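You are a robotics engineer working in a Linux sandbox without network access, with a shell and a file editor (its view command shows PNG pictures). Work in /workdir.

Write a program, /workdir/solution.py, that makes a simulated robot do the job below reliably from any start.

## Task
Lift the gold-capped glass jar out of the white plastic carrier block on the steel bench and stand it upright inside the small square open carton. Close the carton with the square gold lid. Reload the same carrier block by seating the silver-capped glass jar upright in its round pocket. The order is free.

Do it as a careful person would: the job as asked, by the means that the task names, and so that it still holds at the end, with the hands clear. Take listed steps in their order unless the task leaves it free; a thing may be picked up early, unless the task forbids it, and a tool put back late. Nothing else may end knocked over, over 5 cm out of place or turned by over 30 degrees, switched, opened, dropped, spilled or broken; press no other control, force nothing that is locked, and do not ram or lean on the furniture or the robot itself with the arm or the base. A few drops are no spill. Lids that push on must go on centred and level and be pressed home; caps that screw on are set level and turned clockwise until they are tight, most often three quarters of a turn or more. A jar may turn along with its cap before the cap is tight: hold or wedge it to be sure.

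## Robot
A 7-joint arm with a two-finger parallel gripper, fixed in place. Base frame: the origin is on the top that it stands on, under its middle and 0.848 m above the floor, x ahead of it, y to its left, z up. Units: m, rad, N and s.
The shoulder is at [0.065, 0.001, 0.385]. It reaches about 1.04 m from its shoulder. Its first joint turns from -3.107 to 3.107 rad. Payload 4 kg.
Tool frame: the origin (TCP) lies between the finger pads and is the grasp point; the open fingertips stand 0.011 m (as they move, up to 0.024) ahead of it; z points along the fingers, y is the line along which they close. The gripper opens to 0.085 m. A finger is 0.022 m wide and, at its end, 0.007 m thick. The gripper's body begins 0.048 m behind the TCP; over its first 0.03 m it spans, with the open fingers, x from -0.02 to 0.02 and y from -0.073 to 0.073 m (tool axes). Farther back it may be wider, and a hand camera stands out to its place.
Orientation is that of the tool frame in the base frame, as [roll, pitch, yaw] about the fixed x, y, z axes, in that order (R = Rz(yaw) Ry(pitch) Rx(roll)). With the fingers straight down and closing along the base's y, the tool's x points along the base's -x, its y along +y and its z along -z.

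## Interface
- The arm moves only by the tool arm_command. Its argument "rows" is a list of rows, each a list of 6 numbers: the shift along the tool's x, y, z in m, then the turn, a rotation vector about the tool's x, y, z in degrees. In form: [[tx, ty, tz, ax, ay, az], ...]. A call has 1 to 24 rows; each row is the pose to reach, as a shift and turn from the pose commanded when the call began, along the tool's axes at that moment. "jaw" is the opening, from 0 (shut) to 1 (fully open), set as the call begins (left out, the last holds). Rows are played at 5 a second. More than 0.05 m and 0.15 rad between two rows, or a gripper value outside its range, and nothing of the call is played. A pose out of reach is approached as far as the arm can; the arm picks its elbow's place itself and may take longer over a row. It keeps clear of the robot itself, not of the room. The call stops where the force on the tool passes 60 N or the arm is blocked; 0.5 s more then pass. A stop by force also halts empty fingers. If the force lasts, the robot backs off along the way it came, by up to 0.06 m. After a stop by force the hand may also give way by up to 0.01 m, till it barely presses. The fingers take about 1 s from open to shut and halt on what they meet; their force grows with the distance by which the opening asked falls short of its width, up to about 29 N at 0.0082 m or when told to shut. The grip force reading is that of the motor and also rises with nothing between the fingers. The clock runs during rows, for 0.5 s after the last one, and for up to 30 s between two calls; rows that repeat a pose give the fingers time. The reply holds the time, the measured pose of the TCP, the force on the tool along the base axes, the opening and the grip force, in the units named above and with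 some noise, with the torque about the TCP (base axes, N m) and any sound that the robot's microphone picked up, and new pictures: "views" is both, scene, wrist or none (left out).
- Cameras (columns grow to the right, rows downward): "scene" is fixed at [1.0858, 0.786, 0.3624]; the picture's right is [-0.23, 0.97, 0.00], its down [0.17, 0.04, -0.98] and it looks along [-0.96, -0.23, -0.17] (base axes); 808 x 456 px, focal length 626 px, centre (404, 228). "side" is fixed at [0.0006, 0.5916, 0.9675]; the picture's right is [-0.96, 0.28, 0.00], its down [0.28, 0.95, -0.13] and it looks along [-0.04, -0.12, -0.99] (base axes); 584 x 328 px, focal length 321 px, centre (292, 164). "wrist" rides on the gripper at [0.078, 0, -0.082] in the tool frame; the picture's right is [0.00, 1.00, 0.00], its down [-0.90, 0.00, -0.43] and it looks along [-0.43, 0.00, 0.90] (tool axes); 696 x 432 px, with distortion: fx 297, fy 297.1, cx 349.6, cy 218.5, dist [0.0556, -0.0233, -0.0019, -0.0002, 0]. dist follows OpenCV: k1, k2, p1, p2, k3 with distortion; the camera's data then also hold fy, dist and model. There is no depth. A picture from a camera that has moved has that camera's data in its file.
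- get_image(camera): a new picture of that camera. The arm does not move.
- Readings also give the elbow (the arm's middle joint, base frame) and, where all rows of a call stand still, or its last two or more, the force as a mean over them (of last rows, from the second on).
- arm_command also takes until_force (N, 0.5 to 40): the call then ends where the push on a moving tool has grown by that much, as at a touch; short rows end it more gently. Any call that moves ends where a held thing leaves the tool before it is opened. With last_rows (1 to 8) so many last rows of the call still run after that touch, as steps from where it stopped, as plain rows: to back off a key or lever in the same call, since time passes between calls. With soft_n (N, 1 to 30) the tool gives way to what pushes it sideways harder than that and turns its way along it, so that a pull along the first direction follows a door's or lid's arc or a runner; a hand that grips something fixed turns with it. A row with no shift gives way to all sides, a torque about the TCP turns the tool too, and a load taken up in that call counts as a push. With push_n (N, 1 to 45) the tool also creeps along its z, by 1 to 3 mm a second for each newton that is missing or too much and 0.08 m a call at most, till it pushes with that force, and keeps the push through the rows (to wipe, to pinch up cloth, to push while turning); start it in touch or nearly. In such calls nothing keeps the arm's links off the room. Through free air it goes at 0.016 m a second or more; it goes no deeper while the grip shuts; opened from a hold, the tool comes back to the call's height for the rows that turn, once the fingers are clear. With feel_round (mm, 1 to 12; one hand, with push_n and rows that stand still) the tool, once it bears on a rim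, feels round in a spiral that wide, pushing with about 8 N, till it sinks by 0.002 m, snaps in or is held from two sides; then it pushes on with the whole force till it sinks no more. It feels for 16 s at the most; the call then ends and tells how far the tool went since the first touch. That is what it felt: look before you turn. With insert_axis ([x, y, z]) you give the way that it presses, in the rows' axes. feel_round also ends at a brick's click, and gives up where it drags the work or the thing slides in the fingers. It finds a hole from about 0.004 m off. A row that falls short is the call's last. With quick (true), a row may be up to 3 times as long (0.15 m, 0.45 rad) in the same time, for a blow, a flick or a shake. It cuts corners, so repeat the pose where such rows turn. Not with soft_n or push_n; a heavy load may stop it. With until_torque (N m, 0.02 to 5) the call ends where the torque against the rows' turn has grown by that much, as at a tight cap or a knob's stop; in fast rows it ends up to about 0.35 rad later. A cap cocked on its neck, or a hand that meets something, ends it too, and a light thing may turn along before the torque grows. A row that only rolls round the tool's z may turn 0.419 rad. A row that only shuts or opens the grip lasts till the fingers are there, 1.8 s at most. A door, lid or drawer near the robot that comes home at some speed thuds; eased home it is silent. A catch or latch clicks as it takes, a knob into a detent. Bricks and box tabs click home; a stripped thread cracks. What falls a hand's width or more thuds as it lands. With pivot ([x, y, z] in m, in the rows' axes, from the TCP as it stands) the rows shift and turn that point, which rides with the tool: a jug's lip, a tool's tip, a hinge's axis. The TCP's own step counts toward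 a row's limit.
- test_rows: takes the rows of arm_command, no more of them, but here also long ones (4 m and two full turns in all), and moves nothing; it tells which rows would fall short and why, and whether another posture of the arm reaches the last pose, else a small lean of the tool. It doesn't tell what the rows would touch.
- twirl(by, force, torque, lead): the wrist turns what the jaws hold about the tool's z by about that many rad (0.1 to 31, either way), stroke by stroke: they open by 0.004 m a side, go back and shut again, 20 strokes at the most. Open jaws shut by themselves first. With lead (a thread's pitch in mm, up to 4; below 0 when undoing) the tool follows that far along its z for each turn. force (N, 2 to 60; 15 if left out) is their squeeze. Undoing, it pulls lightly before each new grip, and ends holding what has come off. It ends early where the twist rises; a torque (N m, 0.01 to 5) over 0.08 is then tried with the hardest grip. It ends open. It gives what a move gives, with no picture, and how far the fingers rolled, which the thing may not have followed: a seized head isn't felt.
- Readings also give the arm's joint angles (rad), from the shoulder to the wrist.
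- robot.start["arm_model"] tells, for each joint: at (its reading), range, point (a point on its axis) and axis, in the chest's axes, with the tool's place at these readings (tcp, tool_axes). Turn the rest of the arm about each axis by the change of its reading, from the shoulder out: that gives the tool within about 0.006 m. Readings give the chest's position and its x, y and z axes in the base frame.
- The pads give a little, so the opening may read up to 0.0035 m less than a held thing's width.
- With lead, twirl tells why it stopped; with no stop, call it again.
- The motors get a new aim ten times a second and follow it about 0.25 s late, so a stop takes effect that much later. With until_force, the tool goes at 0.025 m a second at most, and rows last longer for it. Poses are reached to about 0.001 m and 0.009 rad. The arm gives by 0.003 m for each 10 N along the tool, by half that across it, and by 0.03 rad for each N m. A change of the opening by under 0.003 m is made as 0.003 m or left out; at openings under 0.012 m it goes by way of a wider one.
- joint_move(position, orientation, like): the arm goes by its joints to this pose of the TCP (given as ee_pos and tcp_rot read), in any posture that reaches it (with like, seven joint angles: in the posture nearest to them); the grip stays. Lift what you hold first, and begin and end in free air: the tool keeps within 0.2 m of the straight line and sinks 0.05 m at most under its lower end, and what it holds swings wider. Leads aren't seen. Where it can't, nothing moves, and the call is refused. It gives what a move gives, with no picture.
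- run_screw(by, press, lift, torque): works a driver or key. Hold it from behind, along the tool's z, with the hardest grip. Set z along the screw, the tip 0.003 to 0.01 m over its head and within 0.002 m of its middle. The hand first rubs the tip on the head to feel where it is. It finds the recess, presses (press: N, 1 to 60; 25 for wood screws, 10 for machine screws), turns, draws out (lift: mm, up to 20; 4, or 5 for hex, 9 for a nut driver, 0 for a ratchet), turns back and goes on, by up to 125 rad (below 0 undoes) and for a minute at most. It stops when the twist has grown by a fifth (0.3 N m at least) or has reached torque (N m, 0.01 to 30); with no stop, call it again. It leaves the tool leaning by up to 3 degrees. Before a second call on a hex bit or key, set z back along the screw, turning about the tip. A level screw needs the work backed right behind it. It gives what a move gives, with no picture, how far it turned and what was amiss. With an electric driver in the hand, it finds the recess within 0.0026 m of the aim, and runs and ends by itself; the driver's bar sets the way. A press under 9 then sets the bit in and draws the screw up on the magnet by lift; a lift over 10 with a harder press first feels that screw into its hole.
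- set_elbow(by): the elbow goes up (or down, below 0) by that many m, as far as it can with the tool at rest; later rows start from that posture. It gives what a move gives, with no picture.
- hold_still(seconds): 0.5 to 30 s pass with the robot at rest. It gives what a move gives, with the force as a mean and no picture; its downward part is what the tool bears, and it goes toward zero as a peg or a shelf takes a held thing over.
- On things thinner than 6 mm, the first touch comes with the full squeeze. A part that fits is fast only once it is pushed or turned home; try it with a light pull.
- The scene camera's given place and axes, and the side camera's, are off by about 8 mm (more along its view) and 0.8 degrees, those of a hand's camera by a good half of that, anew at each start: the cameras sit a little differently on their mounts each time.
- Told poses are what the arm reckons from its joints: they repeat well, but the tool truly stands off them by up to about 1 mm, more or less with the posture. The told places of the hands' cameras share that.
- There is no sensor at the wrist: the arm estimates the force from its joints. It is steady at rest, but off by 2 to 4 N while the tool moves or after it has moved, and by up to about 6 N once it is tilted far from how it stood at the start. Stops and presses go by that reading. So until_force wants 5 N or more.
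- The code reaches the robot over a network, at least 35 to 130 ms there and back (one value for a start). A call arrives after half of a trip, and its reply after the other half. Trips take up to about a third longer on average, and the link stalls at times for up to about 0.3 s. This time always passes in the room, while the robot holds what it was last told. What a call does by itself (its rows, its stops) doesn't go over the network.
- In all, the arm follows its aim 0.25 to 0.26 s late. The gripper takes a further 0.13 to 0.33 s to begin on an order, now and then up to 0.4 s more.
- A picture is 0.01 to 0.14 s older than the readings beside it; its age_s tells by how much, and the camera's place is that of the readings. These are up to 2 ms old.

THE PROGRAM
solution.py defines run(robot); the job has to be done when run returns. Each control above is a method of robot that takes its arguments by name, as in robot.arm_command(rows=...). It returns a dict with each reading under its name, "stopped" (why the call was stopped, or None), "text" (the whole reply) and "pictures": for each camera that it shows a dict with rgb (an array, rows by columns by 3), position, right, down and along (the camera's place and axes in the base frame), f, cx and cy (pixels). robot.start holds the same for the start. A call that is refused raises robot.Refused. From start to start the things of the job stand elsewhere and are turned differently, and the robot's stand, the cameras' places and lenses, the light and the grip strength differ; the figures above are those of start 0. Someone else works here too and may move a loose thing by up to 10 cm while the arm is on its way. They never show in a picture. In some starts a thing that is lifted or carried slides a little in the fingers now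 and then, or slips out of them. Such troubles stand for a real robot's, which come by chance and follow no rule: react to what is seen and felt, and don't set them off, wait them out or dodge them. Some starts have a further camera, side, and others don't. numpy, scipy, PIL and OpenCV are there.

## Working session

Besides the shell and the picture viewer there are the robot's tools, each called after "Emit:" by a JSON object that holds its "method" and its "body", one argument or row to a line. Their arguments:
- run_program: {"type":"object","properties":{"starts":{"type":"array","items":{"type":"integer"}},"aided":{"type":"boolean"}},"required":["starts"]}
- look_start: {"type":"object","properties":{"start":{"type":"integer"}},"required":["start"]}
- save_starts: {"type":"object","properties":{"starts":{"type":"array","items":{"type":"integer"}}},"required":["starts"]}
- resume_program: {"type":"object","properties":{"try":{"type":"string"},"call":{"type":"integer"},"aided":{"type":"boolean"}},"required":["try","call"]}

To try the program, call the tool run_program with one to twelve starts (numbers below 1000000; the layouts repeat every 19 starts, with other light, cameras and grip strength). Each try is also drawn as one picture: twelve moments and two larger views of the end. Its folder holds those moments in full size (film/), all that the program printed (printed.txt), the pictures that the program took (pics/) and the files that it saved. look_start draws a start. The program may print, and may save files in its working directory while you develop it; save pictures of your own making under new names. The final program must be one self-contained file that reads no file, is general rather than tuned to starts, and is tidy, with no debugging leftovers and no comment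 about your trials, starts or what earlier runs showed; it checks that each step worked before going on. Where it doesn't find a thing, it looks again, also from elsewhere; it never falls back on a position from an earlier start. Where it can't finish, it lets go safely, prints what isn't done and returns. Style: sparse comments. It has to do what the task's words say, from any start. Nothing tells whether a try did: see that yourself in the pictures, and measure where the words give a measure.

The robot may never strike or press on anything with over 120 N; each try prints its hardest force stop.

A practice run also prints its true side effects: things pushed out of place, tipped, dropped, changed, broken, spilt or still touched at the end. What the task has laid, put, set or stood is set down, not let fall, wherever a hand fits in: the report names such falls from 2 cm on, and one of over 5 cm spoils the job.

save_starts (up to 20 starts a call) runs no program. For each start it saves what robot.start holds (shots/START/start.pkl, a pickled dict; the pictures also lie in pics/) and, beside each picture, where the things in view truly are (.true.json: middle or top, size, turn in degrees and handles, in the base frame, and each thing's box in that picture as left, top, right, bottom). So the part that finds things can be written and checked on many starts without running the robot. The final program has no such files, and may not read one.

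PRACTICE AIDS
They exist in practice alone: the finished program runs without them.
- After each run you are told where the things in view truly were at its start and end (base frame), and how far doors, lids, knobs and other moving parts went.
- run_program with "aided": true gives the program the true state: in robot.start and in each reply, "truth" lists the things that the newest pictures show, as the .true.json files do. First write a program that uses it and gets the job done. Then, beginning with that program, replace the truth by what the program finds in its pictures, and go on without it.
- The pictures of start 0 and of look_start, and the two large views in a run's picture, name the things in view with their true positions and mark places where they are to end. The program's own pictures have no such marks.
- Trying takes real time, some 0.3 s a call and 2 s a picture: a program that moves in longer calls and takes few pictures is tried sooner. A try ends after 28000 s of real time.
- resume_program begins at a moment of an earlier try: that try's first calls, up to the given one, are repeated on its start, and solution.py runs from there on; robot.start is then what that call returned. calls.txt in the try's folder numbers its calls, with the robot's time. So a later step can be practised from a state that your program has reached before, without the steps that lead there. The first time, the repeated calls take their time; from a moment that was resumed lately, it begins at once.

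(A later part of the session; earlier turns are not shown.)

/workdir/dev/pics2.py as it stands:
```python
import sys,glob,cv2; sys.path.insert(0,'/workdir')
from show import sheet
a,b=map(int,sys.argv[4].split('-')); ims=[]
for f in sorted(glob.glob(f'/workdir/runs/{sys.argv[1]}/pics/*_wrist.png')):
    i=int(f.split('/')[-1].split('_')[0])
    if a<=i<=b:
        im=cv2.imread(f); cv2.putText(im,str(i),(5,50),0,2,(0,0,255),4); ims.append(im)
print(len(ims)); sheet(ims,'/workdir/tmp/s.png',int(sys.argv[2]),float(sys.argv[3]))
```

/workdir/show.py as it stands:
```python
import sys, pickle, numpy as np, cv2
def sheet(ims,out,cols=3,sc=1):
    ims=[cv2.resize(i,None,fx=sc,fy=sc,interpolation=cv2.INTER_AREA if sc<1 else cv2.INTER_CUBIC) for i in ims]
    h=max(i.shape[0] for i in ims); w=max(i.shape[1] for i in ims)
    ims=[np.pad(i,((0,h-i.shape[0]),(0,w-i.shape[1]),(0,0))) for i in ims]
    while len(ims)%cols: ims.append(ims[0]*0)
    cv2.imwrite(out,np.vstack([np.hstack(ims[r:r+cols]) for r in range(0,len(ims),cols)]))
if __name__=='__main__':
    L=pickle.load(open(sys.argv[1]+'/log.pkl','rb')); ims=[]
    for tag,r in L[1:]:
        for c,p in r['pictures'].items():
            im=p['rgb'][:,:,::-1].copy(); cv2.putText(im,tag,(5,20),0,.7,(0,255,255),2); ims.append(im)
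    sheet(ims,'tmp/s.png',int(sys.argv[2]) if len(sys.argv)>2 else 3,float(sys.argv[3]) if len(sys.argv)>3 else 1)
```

View /workdir/tmp/s.png

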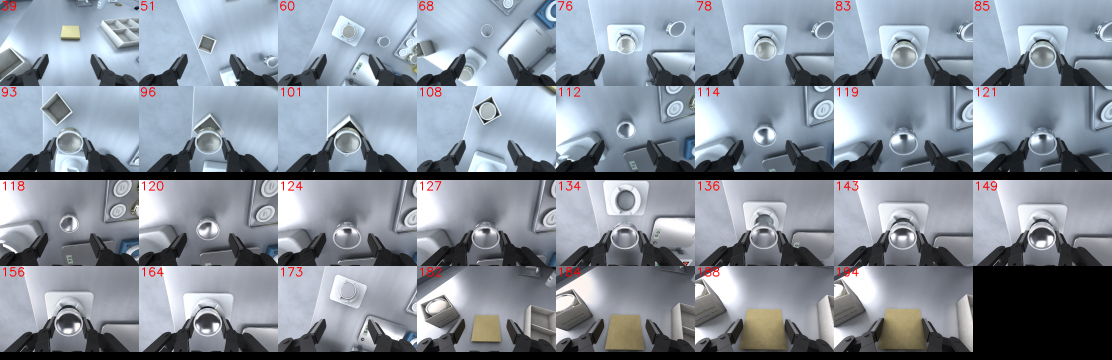

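Emit:
{"method": "run_program", "body": {
  "starts": [71234,182345,293456,404567,515678,626789]
}}

```text
start 71234: the program ran to its end; ended at 404 s after 252 calls; force stops 0; side effects: none; picture: runs/069_start71234/film.png
truly, at the start (base frame, m): gift box top [-0.016, 0.704, 0.003], turned -128.0 degrees; carton lid middle [0.152, 0.848, 0.008], turned 9.0 degrees; jar carton middle [-0.016, 0.704, 0.027], turned -128.0 degrees; silver-capped cream jar middle [0.21, 0.54, 0.021], turned -90.0 degrees; puck top [0.025, 0.5, 0.062], turned -90.0 degrees; press lever middle [0.455, 0.322, 0.302], turned to -0.0 degrees (shut 0.0, open 90.0); press ram middle [0.46, 0.36, 0.185], slid to -0.0 (shut 0.0, open 0.056); jar cap middle [0.025, 0.5, 0.1], turned -90.0 degrees; jar cap middle [0.21, 0.54, 0.038], turned -90.0 degrees; check scale middle [0.265, 0.345, 0.009], turned -90.0 degrees; check scale tare button middle [0.179, 0.29, 0.019], slid to -0.0 (shut 0.0, open 0.002); outfeed start button middle [0.205, 0.18, 0.068], slid to -0.0 (shut 0.0, open 0.003); capper button middle [0.29, 0.185, 0.068], slid to -0.0 (shut 0.0, open 0.003); jar puck middle [0.025, 0.5, 0.044], turned -90.0 degrees; inner plug middle [0.364, 0.543, 0.007], turned -90.0 degrees; outfeed stop button middle [0.205, 0.12, 0.068], slid to -0.0 (shut 0.0, open 0.003)
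truly, at the end (base frame, m): gift box top [-0.018, 0.7, 0.003], turned -128.0 degrees; carton lid middle [-0.018, 0.7, 0.05], turned 53.0 degrees; jar carton middle [-0.018, 0.7, 0.027], turned -128.0 degrees; silver-capped cream jar middle [0.025, 0.5, 0.083], turned -70.0 degrees; puck top [0.025, 0.5, 0.062], turned -90.0 degrees; jar cap middle [-0.019, 0.699, 0.042], turned -88.0 degrees; jar cap middle [0.025, 0.5, 0.1], turned -70.0 degrees; jar puck middle [0.025, 0.5, 0.044], turned -90.0 degrees; packing drawer middle [0.052, 0.52, -0.11], slid to 0.0 (shut 0.0, open 0.34)
truly, parts that move: press lever turns from 0 (shut) to 90 (open) degrees: -0 at the start, -0 to -0 on the way, -0 at the end; press ram slides from 0 (shut) to 56 (open) mm: -0 at the start, -0 to -0 on the way, -0 at the end; check scale tare button slides from 0 (shut) to 2 (open) mm: -0 at the start, -0 to -0 on the way, -0 at the end; outfeed start button slides from 0 (shut) to 3 (open) mm: -0 at the start, -0 to -0 on the way, -0 at the end; capper button slides from 0 (shut) to 3 (open) mm: -0 at the start, -0 to -0 on the way, -0 at the end; outfeed stop button slides from 0 (shut) to 3 (open) mm: -0 at the start, -0 to -0 on the way, -0 at the end; packing drawer slides from 0 (shut) to 340 (open) mm: 0 at the start, 0 to 0 on the way, 0 at the end; counter reset button slides from 0 (shut) to 3 (open) mm: -0 at the start, -0 to -0 on the way, -0 at the end

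start 182345: the program ran to its end; ended at 290 s after 191 calls; force stops 0; side effects: none; picture: runs/069_start182345/film.png
truly, at the start (base frame, m): gold-capped cream jar middle [0.025, 0.5, 0.083], turned -90.0 degrees; gift box top [0.044, 0.722, 0.003], turned -170.0 degrees; carton lid middle [0.185, 0.755, 0.008], turned 39.0 degrees; jar carton middle [0.044, 0.722, 0.027], turned -170.0 degrees; silver-capped cream jar middle [0.21, 0.54, 0.021], turned -90.0 degrees; puck top [0.025, 0.5, 0.062], turned -90.0 degrees; jar cap middle [0.025, 0.5, 0.1], turned -90.0 degrees; jar puck middle [0.025, 0.5, 0.044], turned -90.0 degrees
truly, at the end (base frame, m): gift box top [0.044, 0.722, 0.003], turned -170.0 degrees; carton lid middle [0.044, 0.723, 0.05], turned 100.0 degrees; jar carton middle [0.044, 0.722, 0.027], turned -170.0 degrees; silver-capped cream jar middle [0.025, 0.5, 0.083], turned -70.0 degrees; puck top [0.025, 0.5, 0.062], turned -90.0 degrees; jar cap middle [0.043, 0.722, 0.042], turned -90.0 degrees; jar cap middle [0.025, 0.5, 0.1], turned -70.0 degrees; jar puck middle [0.025, 0.5, 0.044], turned -90.0 degrees; inner plug middle [0.364, 0.736, 0.007], turned -90.0 degrees; inner plug middle [0.364, 0.672, 0.007], turned -90.0 degrees; packing drawer middle [0.052, 0.52, -0.11], slid to 0.0 (shut 0.0, open 0.34); inner plug middle [0.364, 0.607, 0.007], turned -90.0 degrees; inner plug middle [0.364, 0.543, 0.007], turned -90.0 degrees; closure tray middle [0.4, 0.64, 0.006], turned -90.0 degrees
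truly, parts that move: press lever turns from 0 (shut) to 90 (open) degrees: -0 at the start, -0 to -0 on the way, -0 at the end; press ram slides from 0 (shut) to 56 (open) mm: -0 at the start, -0 to -0 on the way, -0 at the end; packing drawer slides from 0 (shut) to 340 (open) mm: 0 at the start, 0 to 0 on the way, 0 at the end; check scale tare button slides from 0 (shut) to 2 (open) mm: -0 at the start, -0 to -0 on the way, -0 at the end; outfeed start button slides from 0 (shut) to 3 (open) mm: -0 at the start, -0 to -0 on the way, -0 at the end; capper button slides from 0 (shut) to 3 (open) mm: -0 at the start, -0 to -0 on the way, -0 at the end; outfeed stop button slides from 0 (shut) to 3 (open) mm: -0 at the start, -0 to -0 on the way, -0 at the end

start 293456: the program ran to its end; ended at 281 s after 179 calls; force stops 0; side effects: none; picture: runs/069_start293456/film.png
truly, at the start (base frame, m): gold-capped cream jar middle [0.025, 0.5, 0.083], turned -90.0 degrees; gift box top [0.04, 0.854, 0.003], turned -143.0 degrees; carton lid middle [0.14, 0.664, 0.008], turned -15.0 degrees; jar carton middle [0.04, 0.854, 0.027], turned -143.0 degrees; silver-capped cream jar middle [0.21, 0.54, 0.021], turned -90.0 degrees; puck top [0.025, 0.5, 0.062], turned -90.0 degrees; jar cap middle [0.025, 0.5, 0.1], turned -90.0 degrees; jar puck middle [0.025, 0.5, 0.044], turned -90.0 degrees
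truly, at the end (base frame, m): gift box top [0.04, 0.856, 0.003], turned -143.0 degrees; carton lid middle [0.039, 0.856, 0.05], turned 37.0 degrees; jar carton middle [0.04, 0.856, 0.027], turned -143.0 degrees; puck top [0.025, 0.5, 0.062], turned -90.0 degrees; jar cap middle [0.038, 0.857, 0.042], turned -94.0 degrees; jar cap middle [0.025, 0.5, 0.1], turned -70.0 degrees; jar puck middle [0.025, 0.5, 0.044], turned -90.0 degrees; inner plug middle [0.364, 0.736, 0.007], turned -90.0 degrees; seals drawer middle [0.053, 1.08, -0.11], slid to 0.0 (shut 0.0, open 0.34); packing tray middle [0.4, 0.885, 0.015], turned 0.0 degrees; inner plug middle [0.364, 0.672, 0.007], turned -90.0 degrees; clamp wing nut middle [0.274, 1.222, 0.175], turned to 0.0 degrees (shut 0.0, open 180.0)
truly, parts that move: press lever turns from 0 (shut) to 90 (open) degrees: -0 at the start, -0 to -0 on the way, -0 at the end; press ram slides from 0 (shut) to 56 (open) mm: -0 at the start, -0 to -0 on the way, -0 at the end; packing drawer slides from 0 (shut) to 340 (open) mm: 0 at the start, 0 to 0 on the way, 0 at the end; check scale tare button slides from 0 (shut) to 2 (open) mm: -0 at the start, -0 to -0 on the way, -0 at the end; seals drawer slides from 0 (shut) to 340 (open) mm: 0 at the start, 0 to 0 on the way, 0 at the end; outfeed start button slides from 0 (shut) to 3 (open) mm: -0 at the start, -0 to -0 on the way, -0 at the end; capper button slides from 0 (shut) to 3 (open) mm: -0 at the start, -0 to -0 on the way, -0 at the end; outfeed stop button slides from 0 (shut) to 3 (open) mm: -0 at the start, -0 to -0 on the way, -0 at the end

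start 404567: the program ran to its end; ended at 265 s after 175 calls; force stops 0; side effects: none; picture: runs/069_start404567/film.png
truly, at the start (base frame, m): gold-capped cream jar middle [0.025, 0.5, 0.083], turned -90.0 degrees; gift box top [0.016, 0.744, 0.003], turned -5.0 degrees; carton lid middle [0.164, 0.729, 0.008], turned -97.0 degrees; jar carton middle [0.016, 0.744, 0.027], turned -5.0 degrees; silver-capped cream jar middle [0.21, 0.54, 0.021], turned -90.0 degrees; puck top [0.025, 0.5, 0.062], turned -90.0 degrees; press lever middle [0.455, 0.322, 0.302], turned to -0.0 degrees (shut 0.0, open 90.0); press ram middle [0.46, 0.36, 0.185], slid to -0.0 (shut 0.0, open 0.056); capper button middle [0.29, 0.185, 0.068], slid to -0.0 (shut 0.0, open 0.003); outfeed start button middle [0.205, 0.18, 0.068], slid to -0.0 (shut 0.0, open 0.003); counter reset button middle [0.29, 0.125, 0.068], slid to -0.0 (shut 0.0, open 0.003); check scale middle [0.265, 0.345, 0.009], turned -90.0 degrees; check scale tare button middle [0.179, 0.29, 0.019], slid to -0.0 (shut 0.0, open 0.002); outfeed stop button middle [0.205, 0.12, 0.068], slid to -0.0 (shut 0.0, open 0.003); outfeed speed dial middle [0.315, 0.055, 0.072], turned to 60.0 degrees (shut 0.0, open 120.0); jar cap middle [0.21, 0.54, 0.038], turned -90.0 degrees
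truly, at the end (base frame, m): gift box top [0.016, 0.745, 0.003], turned -5.0 degrees; carton lid middle [0.015, 0.745, 0.05], turned -94.0 degrees; jar carton middle [0.016, 0.745, 0.027], turned -5.0 degrees; silver-capped cream jar middle [0.027, 0.499, 0.083], turned -69.0 degrees; puck top [0.027, 0.499, 0.062], turned -90.0 degrees; jar cap middle [0.015, 0.745, 0.042], turned -84.0 degrees; jar cap middle [0.027, 0.499, 0.1], turned -69.0 degrees; jar puck middle [0.027, 0.499, 0.044], turned -90.0 degrees; packing drawer middle [0.052, 0.52, -0.11], slid to 0.0 (shut 0.0, open 0.34); inner plug middle [0.364, 0.736, 0.007], turned -90.0 degrees; inner plug middle [0.364, 0.672, 0.007], turned -90.0 degrees; inner plug middle [0.364, 0.607, 0.007], turned -90.0 degrees
truly, parts that move: press lever turns from 0 (shut) to 90 (open) degrees: -0 at the start, -0 to -0 on the way, -0 at the end; press ram slides from 0 (shut) to 56 (open) mm: -0 at the start, -0 to -0 on the way, -0 at the end; capper button slides from 0 (shut) to 3 (open) mm: -0 at the start, -0 to -0 on the way, -0 at the end; outfeed start button slides from 0 (shut) to 3 (open) mm: -0 at the start, -0 to -0 on the way, -0 at the end; counter reset button slides from 0 (shut) to 3 (open) mm: -0 at the start, -0 to -0 on the way, -0 at the end; check scale tare button slides from 0 (shut) to 2 (open) mm: -0 at the start, -0 to -0 on the way, -0 at the end; outfeed stop button slides from 0 (shut) to 3 (open) mm: -0 at the start, -0 to -0 on the way, -0 at the end; outfeed speed dial turns from 0 (shut) to 120 (open) degrees: 60 at the start, 60 to 60 on the way, 60 at the end

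start 515678: the program ran to its end; ended at 322 s after 202 calls; force stops 0; side effects: none; picture: runs/069_start515678/film.png
truly, at the start (base frame, m): gold-capped cream jar middle [0.55, -0.025, 0.083], turned 180.0 degrees; gift box top [0.972, -0.032, 0.003], turned 134.0 degrees; carton lid middle [0.738, -0.256, 0.008], turned -138.0 degrees; jar carton middle [0.972, -0.032, 0.027], turned 134.0 degrees; silver-capped cream jar middle [0.59, -0.21, 0.021], turned 180.0 degrees; puck top [0.55, -0.025, 0.062], turned 180.0 degrees; jar cap middle [0.55, -0.025, 0.1], turned 180.0 degrees; jar puck middle [0.55, -0.025, 0.044], turned 180.0 degrees
truly, at the end (base frame, m): gift box top [0.975, -0.036, 0.003], turned 154.0 degrees; carton lid middle [0.976, -0.035, 0.05], turned -117.0 degrees; jar carton middle [0.975, -0.036, 0.027], turned 154.0 degrees; puck top [0.55, -0.025, 0.062], turned 180.0 degrees; jar cap middle [0.975, -0.036, 0.042], turned -127.0 degrees; seals drawer middle [1.13, -0.053, -0.11], slid to 0.0 (shut 0.0, open 0.34); packing tray middle [0.935, -0.4, 0.015], turned -90.0 degrees; jar cap middle [0.55, -0.025, 0.1], turned -160.0 degrees; wide filling nozzle middle [1.32, -0.301, 0.186], turned 180.0 degrees; inner plug middle [0.786, -0.364, 0.007], turned 180.0 degrees
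truly, parts that move: press lever turns from 0 (shut) to 90 (open) degrees: -0 at the start, -0 to -0 on the way, -0 at the end; press ram slides from 0 (shut) to 56 (open) mm: -0 at the start, -0 to -0 on the way, -0 at the end; packing drawer slides from 0 (shut) to 340 (open) mm: 0 at the start, 0 to 0 on the way, 0 at the end; check scale tare button slides from 0 (shut) to 2 (open) mm: -0 at the start, -0 to -0 on the way, -0 at the end; seals drawer slides from 0 (shut) to 340 (open) mm: 0 at the start, 0 to 0 on the way, 0 at the end; outfeed start button slides from 0 (shut) to 3 (open) mm: -0 at the start, -0 to -0 on the way, -0 at the end; capper button slides from 0 (shut) to 3 (open) mm: -0 at the start, -0 to -0 on the way, -0 at the end; outfeed stop button slides from 0 (shut) to 3 (open) mm: -0 at the start, -0 to -0 on the way, -0 at the end

start 626789: the program ran to its end; ended at 288 s after 180 calls; force stops 0; side effects: none; picture: runs/069_start626789/film.png
truly, at the start (base frame, m): gift box top [0.061, 0.75, 0.003], turned 173.0 degrees; carton lid middle [0.197, 0.872, 0.008], turned -170.0 degrees; jar carton middle [0.061, 0.75, 0.027], turned 173.0 degrees; silver-capped cream jar middle [0.21, 0.54, 0.021], turned -90.0 degrees; puck top [0.025, 0.5, 0.062], turned -90.0 degrees; press lever middle [0.455, 0.322, 0.302], turned to -0.0 degrees (shut 0.0, open 90.0); press ram middle [0.46, 0.36, 0.185], slid to -0.0 (shut 0.0, open 0.056); jar cap middle [0.21, 0.54, 0.038], turned -90.0 degrees; check scale middle [0.265, 0.345, 0.009], turned -90.0 degrees; inner plug middle [0.364, 0.543, 0.007], turned -90.0 degrees; jar cap middle [0.025, 0.5, 0.1], turned -90.0 degrees; jar cap middle [0.435, 0.543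, 0.015], turned -90.0 degrees; inner plug middle [0.364, 0.607, 0.007], turned -90.0 degrees; check scale tare button middle [0.179, 0.29, 0.019], slid to -0.0 (shut 0.0, open 0.002); jar cap middle [0.435, 0.607, 0.015], turned -90.0 degrees; capper button middle [0.29, 0.185, 0.068], slid to -0.0 (shut 0.0, open 0.003)
truly, at the end (base frame, m): gift box top [0.062, 0.751, 0.003], turned 173.0 degrees; carton lid middle [0.061, 0.751, 0.05], turned 173.0 degrees; jar carton middle [0.062, 0.751, 0.027], turned 173.0 degrees; silver-capped cream jar middle [0.026, 0.5, 0.083], turned -71.0 degrees; puck top [0.026, 0.5, 0.062], turned -90.0 degrees; jar cap middle [0.064, 0.75, 0.042], turned -87.0 degrees; jar cap middle [0.026, 0.5, 0.1], turned -71.0 degrees; jar puck middle [0.026, 0.5, 0.044], turned -90.0 degrees; inner plug middle [0.364, 0.736, 0.007], turned -90.0 degrees; inner plug middle [0.364, 0.672, 0.007], turned -90.0 degrees; inner plug middle [0.364, 0.607, 0.007], turned -90.0 degrees; packing drawer middle [0.052, 0.52, -0.11], slid to 0.0 (shut 0.0, open 0.34); closure tray middle [0.4, 0.64, 0.006], turned -90.0 degrees; inner plug middle [0.364, 0.543, 0.007], turned -90.0 degrees; packing tray middle [0.4, 0.885, 0.015], turned 0.0 degrees; jar cap middle [0.435, 0.736, 0.015], turned -90.0 degrees
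truly, parts that move: press lever turns from 0 (shut) to 90 (open) degrees: -0 at the start, -0 to -0 on the way, -0 at the end; press ram slides from 0 (shut) to 56 (open) mm: -0 at the start, -0 to -0 on the way, -0 at the end; check scale tare button slides from 0 (shut) to 2 (open) mm: -0 at the start, -0 to -0 on the way, -0 at the end; capper button slides from 0 (shut) to 3 (open) mm: -0 at the start, -0 to -0 on the way, -0 at the end; packing drawer slides from 0 (shut) to 340 (open) mm: 0 at the start, 0 to 0 on the way, 0 at the end; seals drawer slides from 0 (shut) to 340 (open) mm: 0 at the start, 0 to 0 on the way, 0 at the end; outfeed start button slides from 0 (shut) to 3 (open) mm: -0 at the start, -0 to -0 on the way, -0 at the end; outfeed stop button slides from 0 (shut) to 3 (open) mm: -0 at the start, -0 to -0 on the way, -0 at the end
```

```bash
cd /workdir && for d in runs/069_*; do echo $d $(wc -c < $d/printed.txt); done; python3 dev/pics2.py 069_start71234 8 0.25 60-460; cmp solution.py final_v2.py && cmp solution.py runs/069_start71234/solution.py && echo same
```

```text
runs/069_start182345 0
runs/069_start293456 0
runs/069_start404567 0
runs/069_start515678 0
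runs/069_start626789 0
runs/069_start71234 0
40
same
```

View /workdir/tmp/s.png

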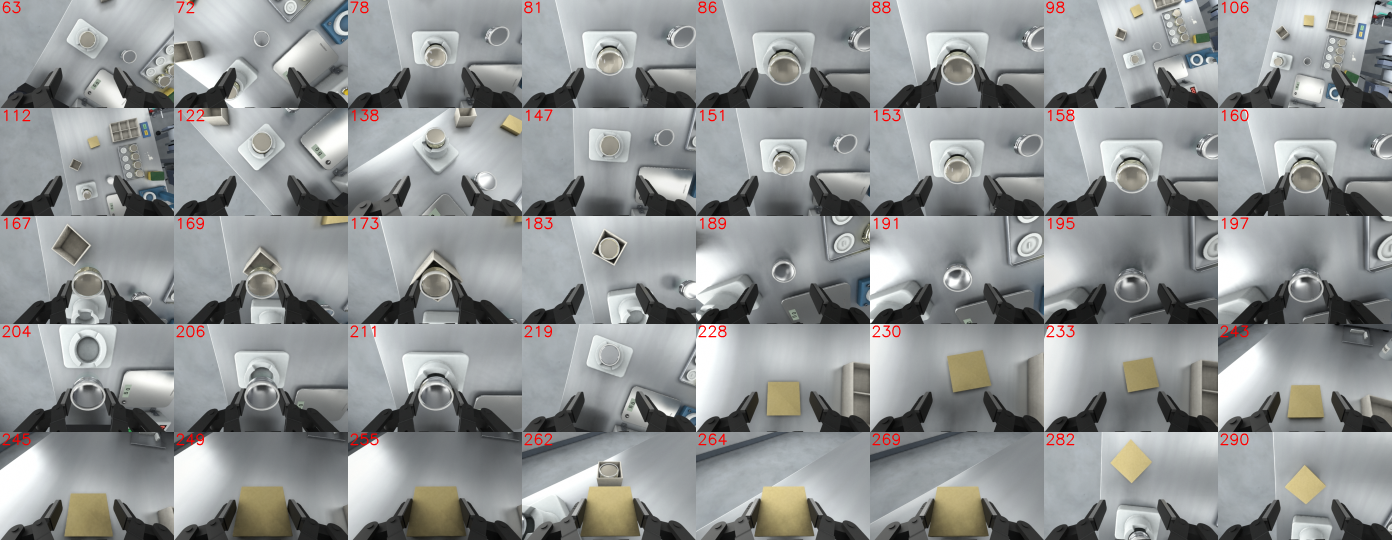

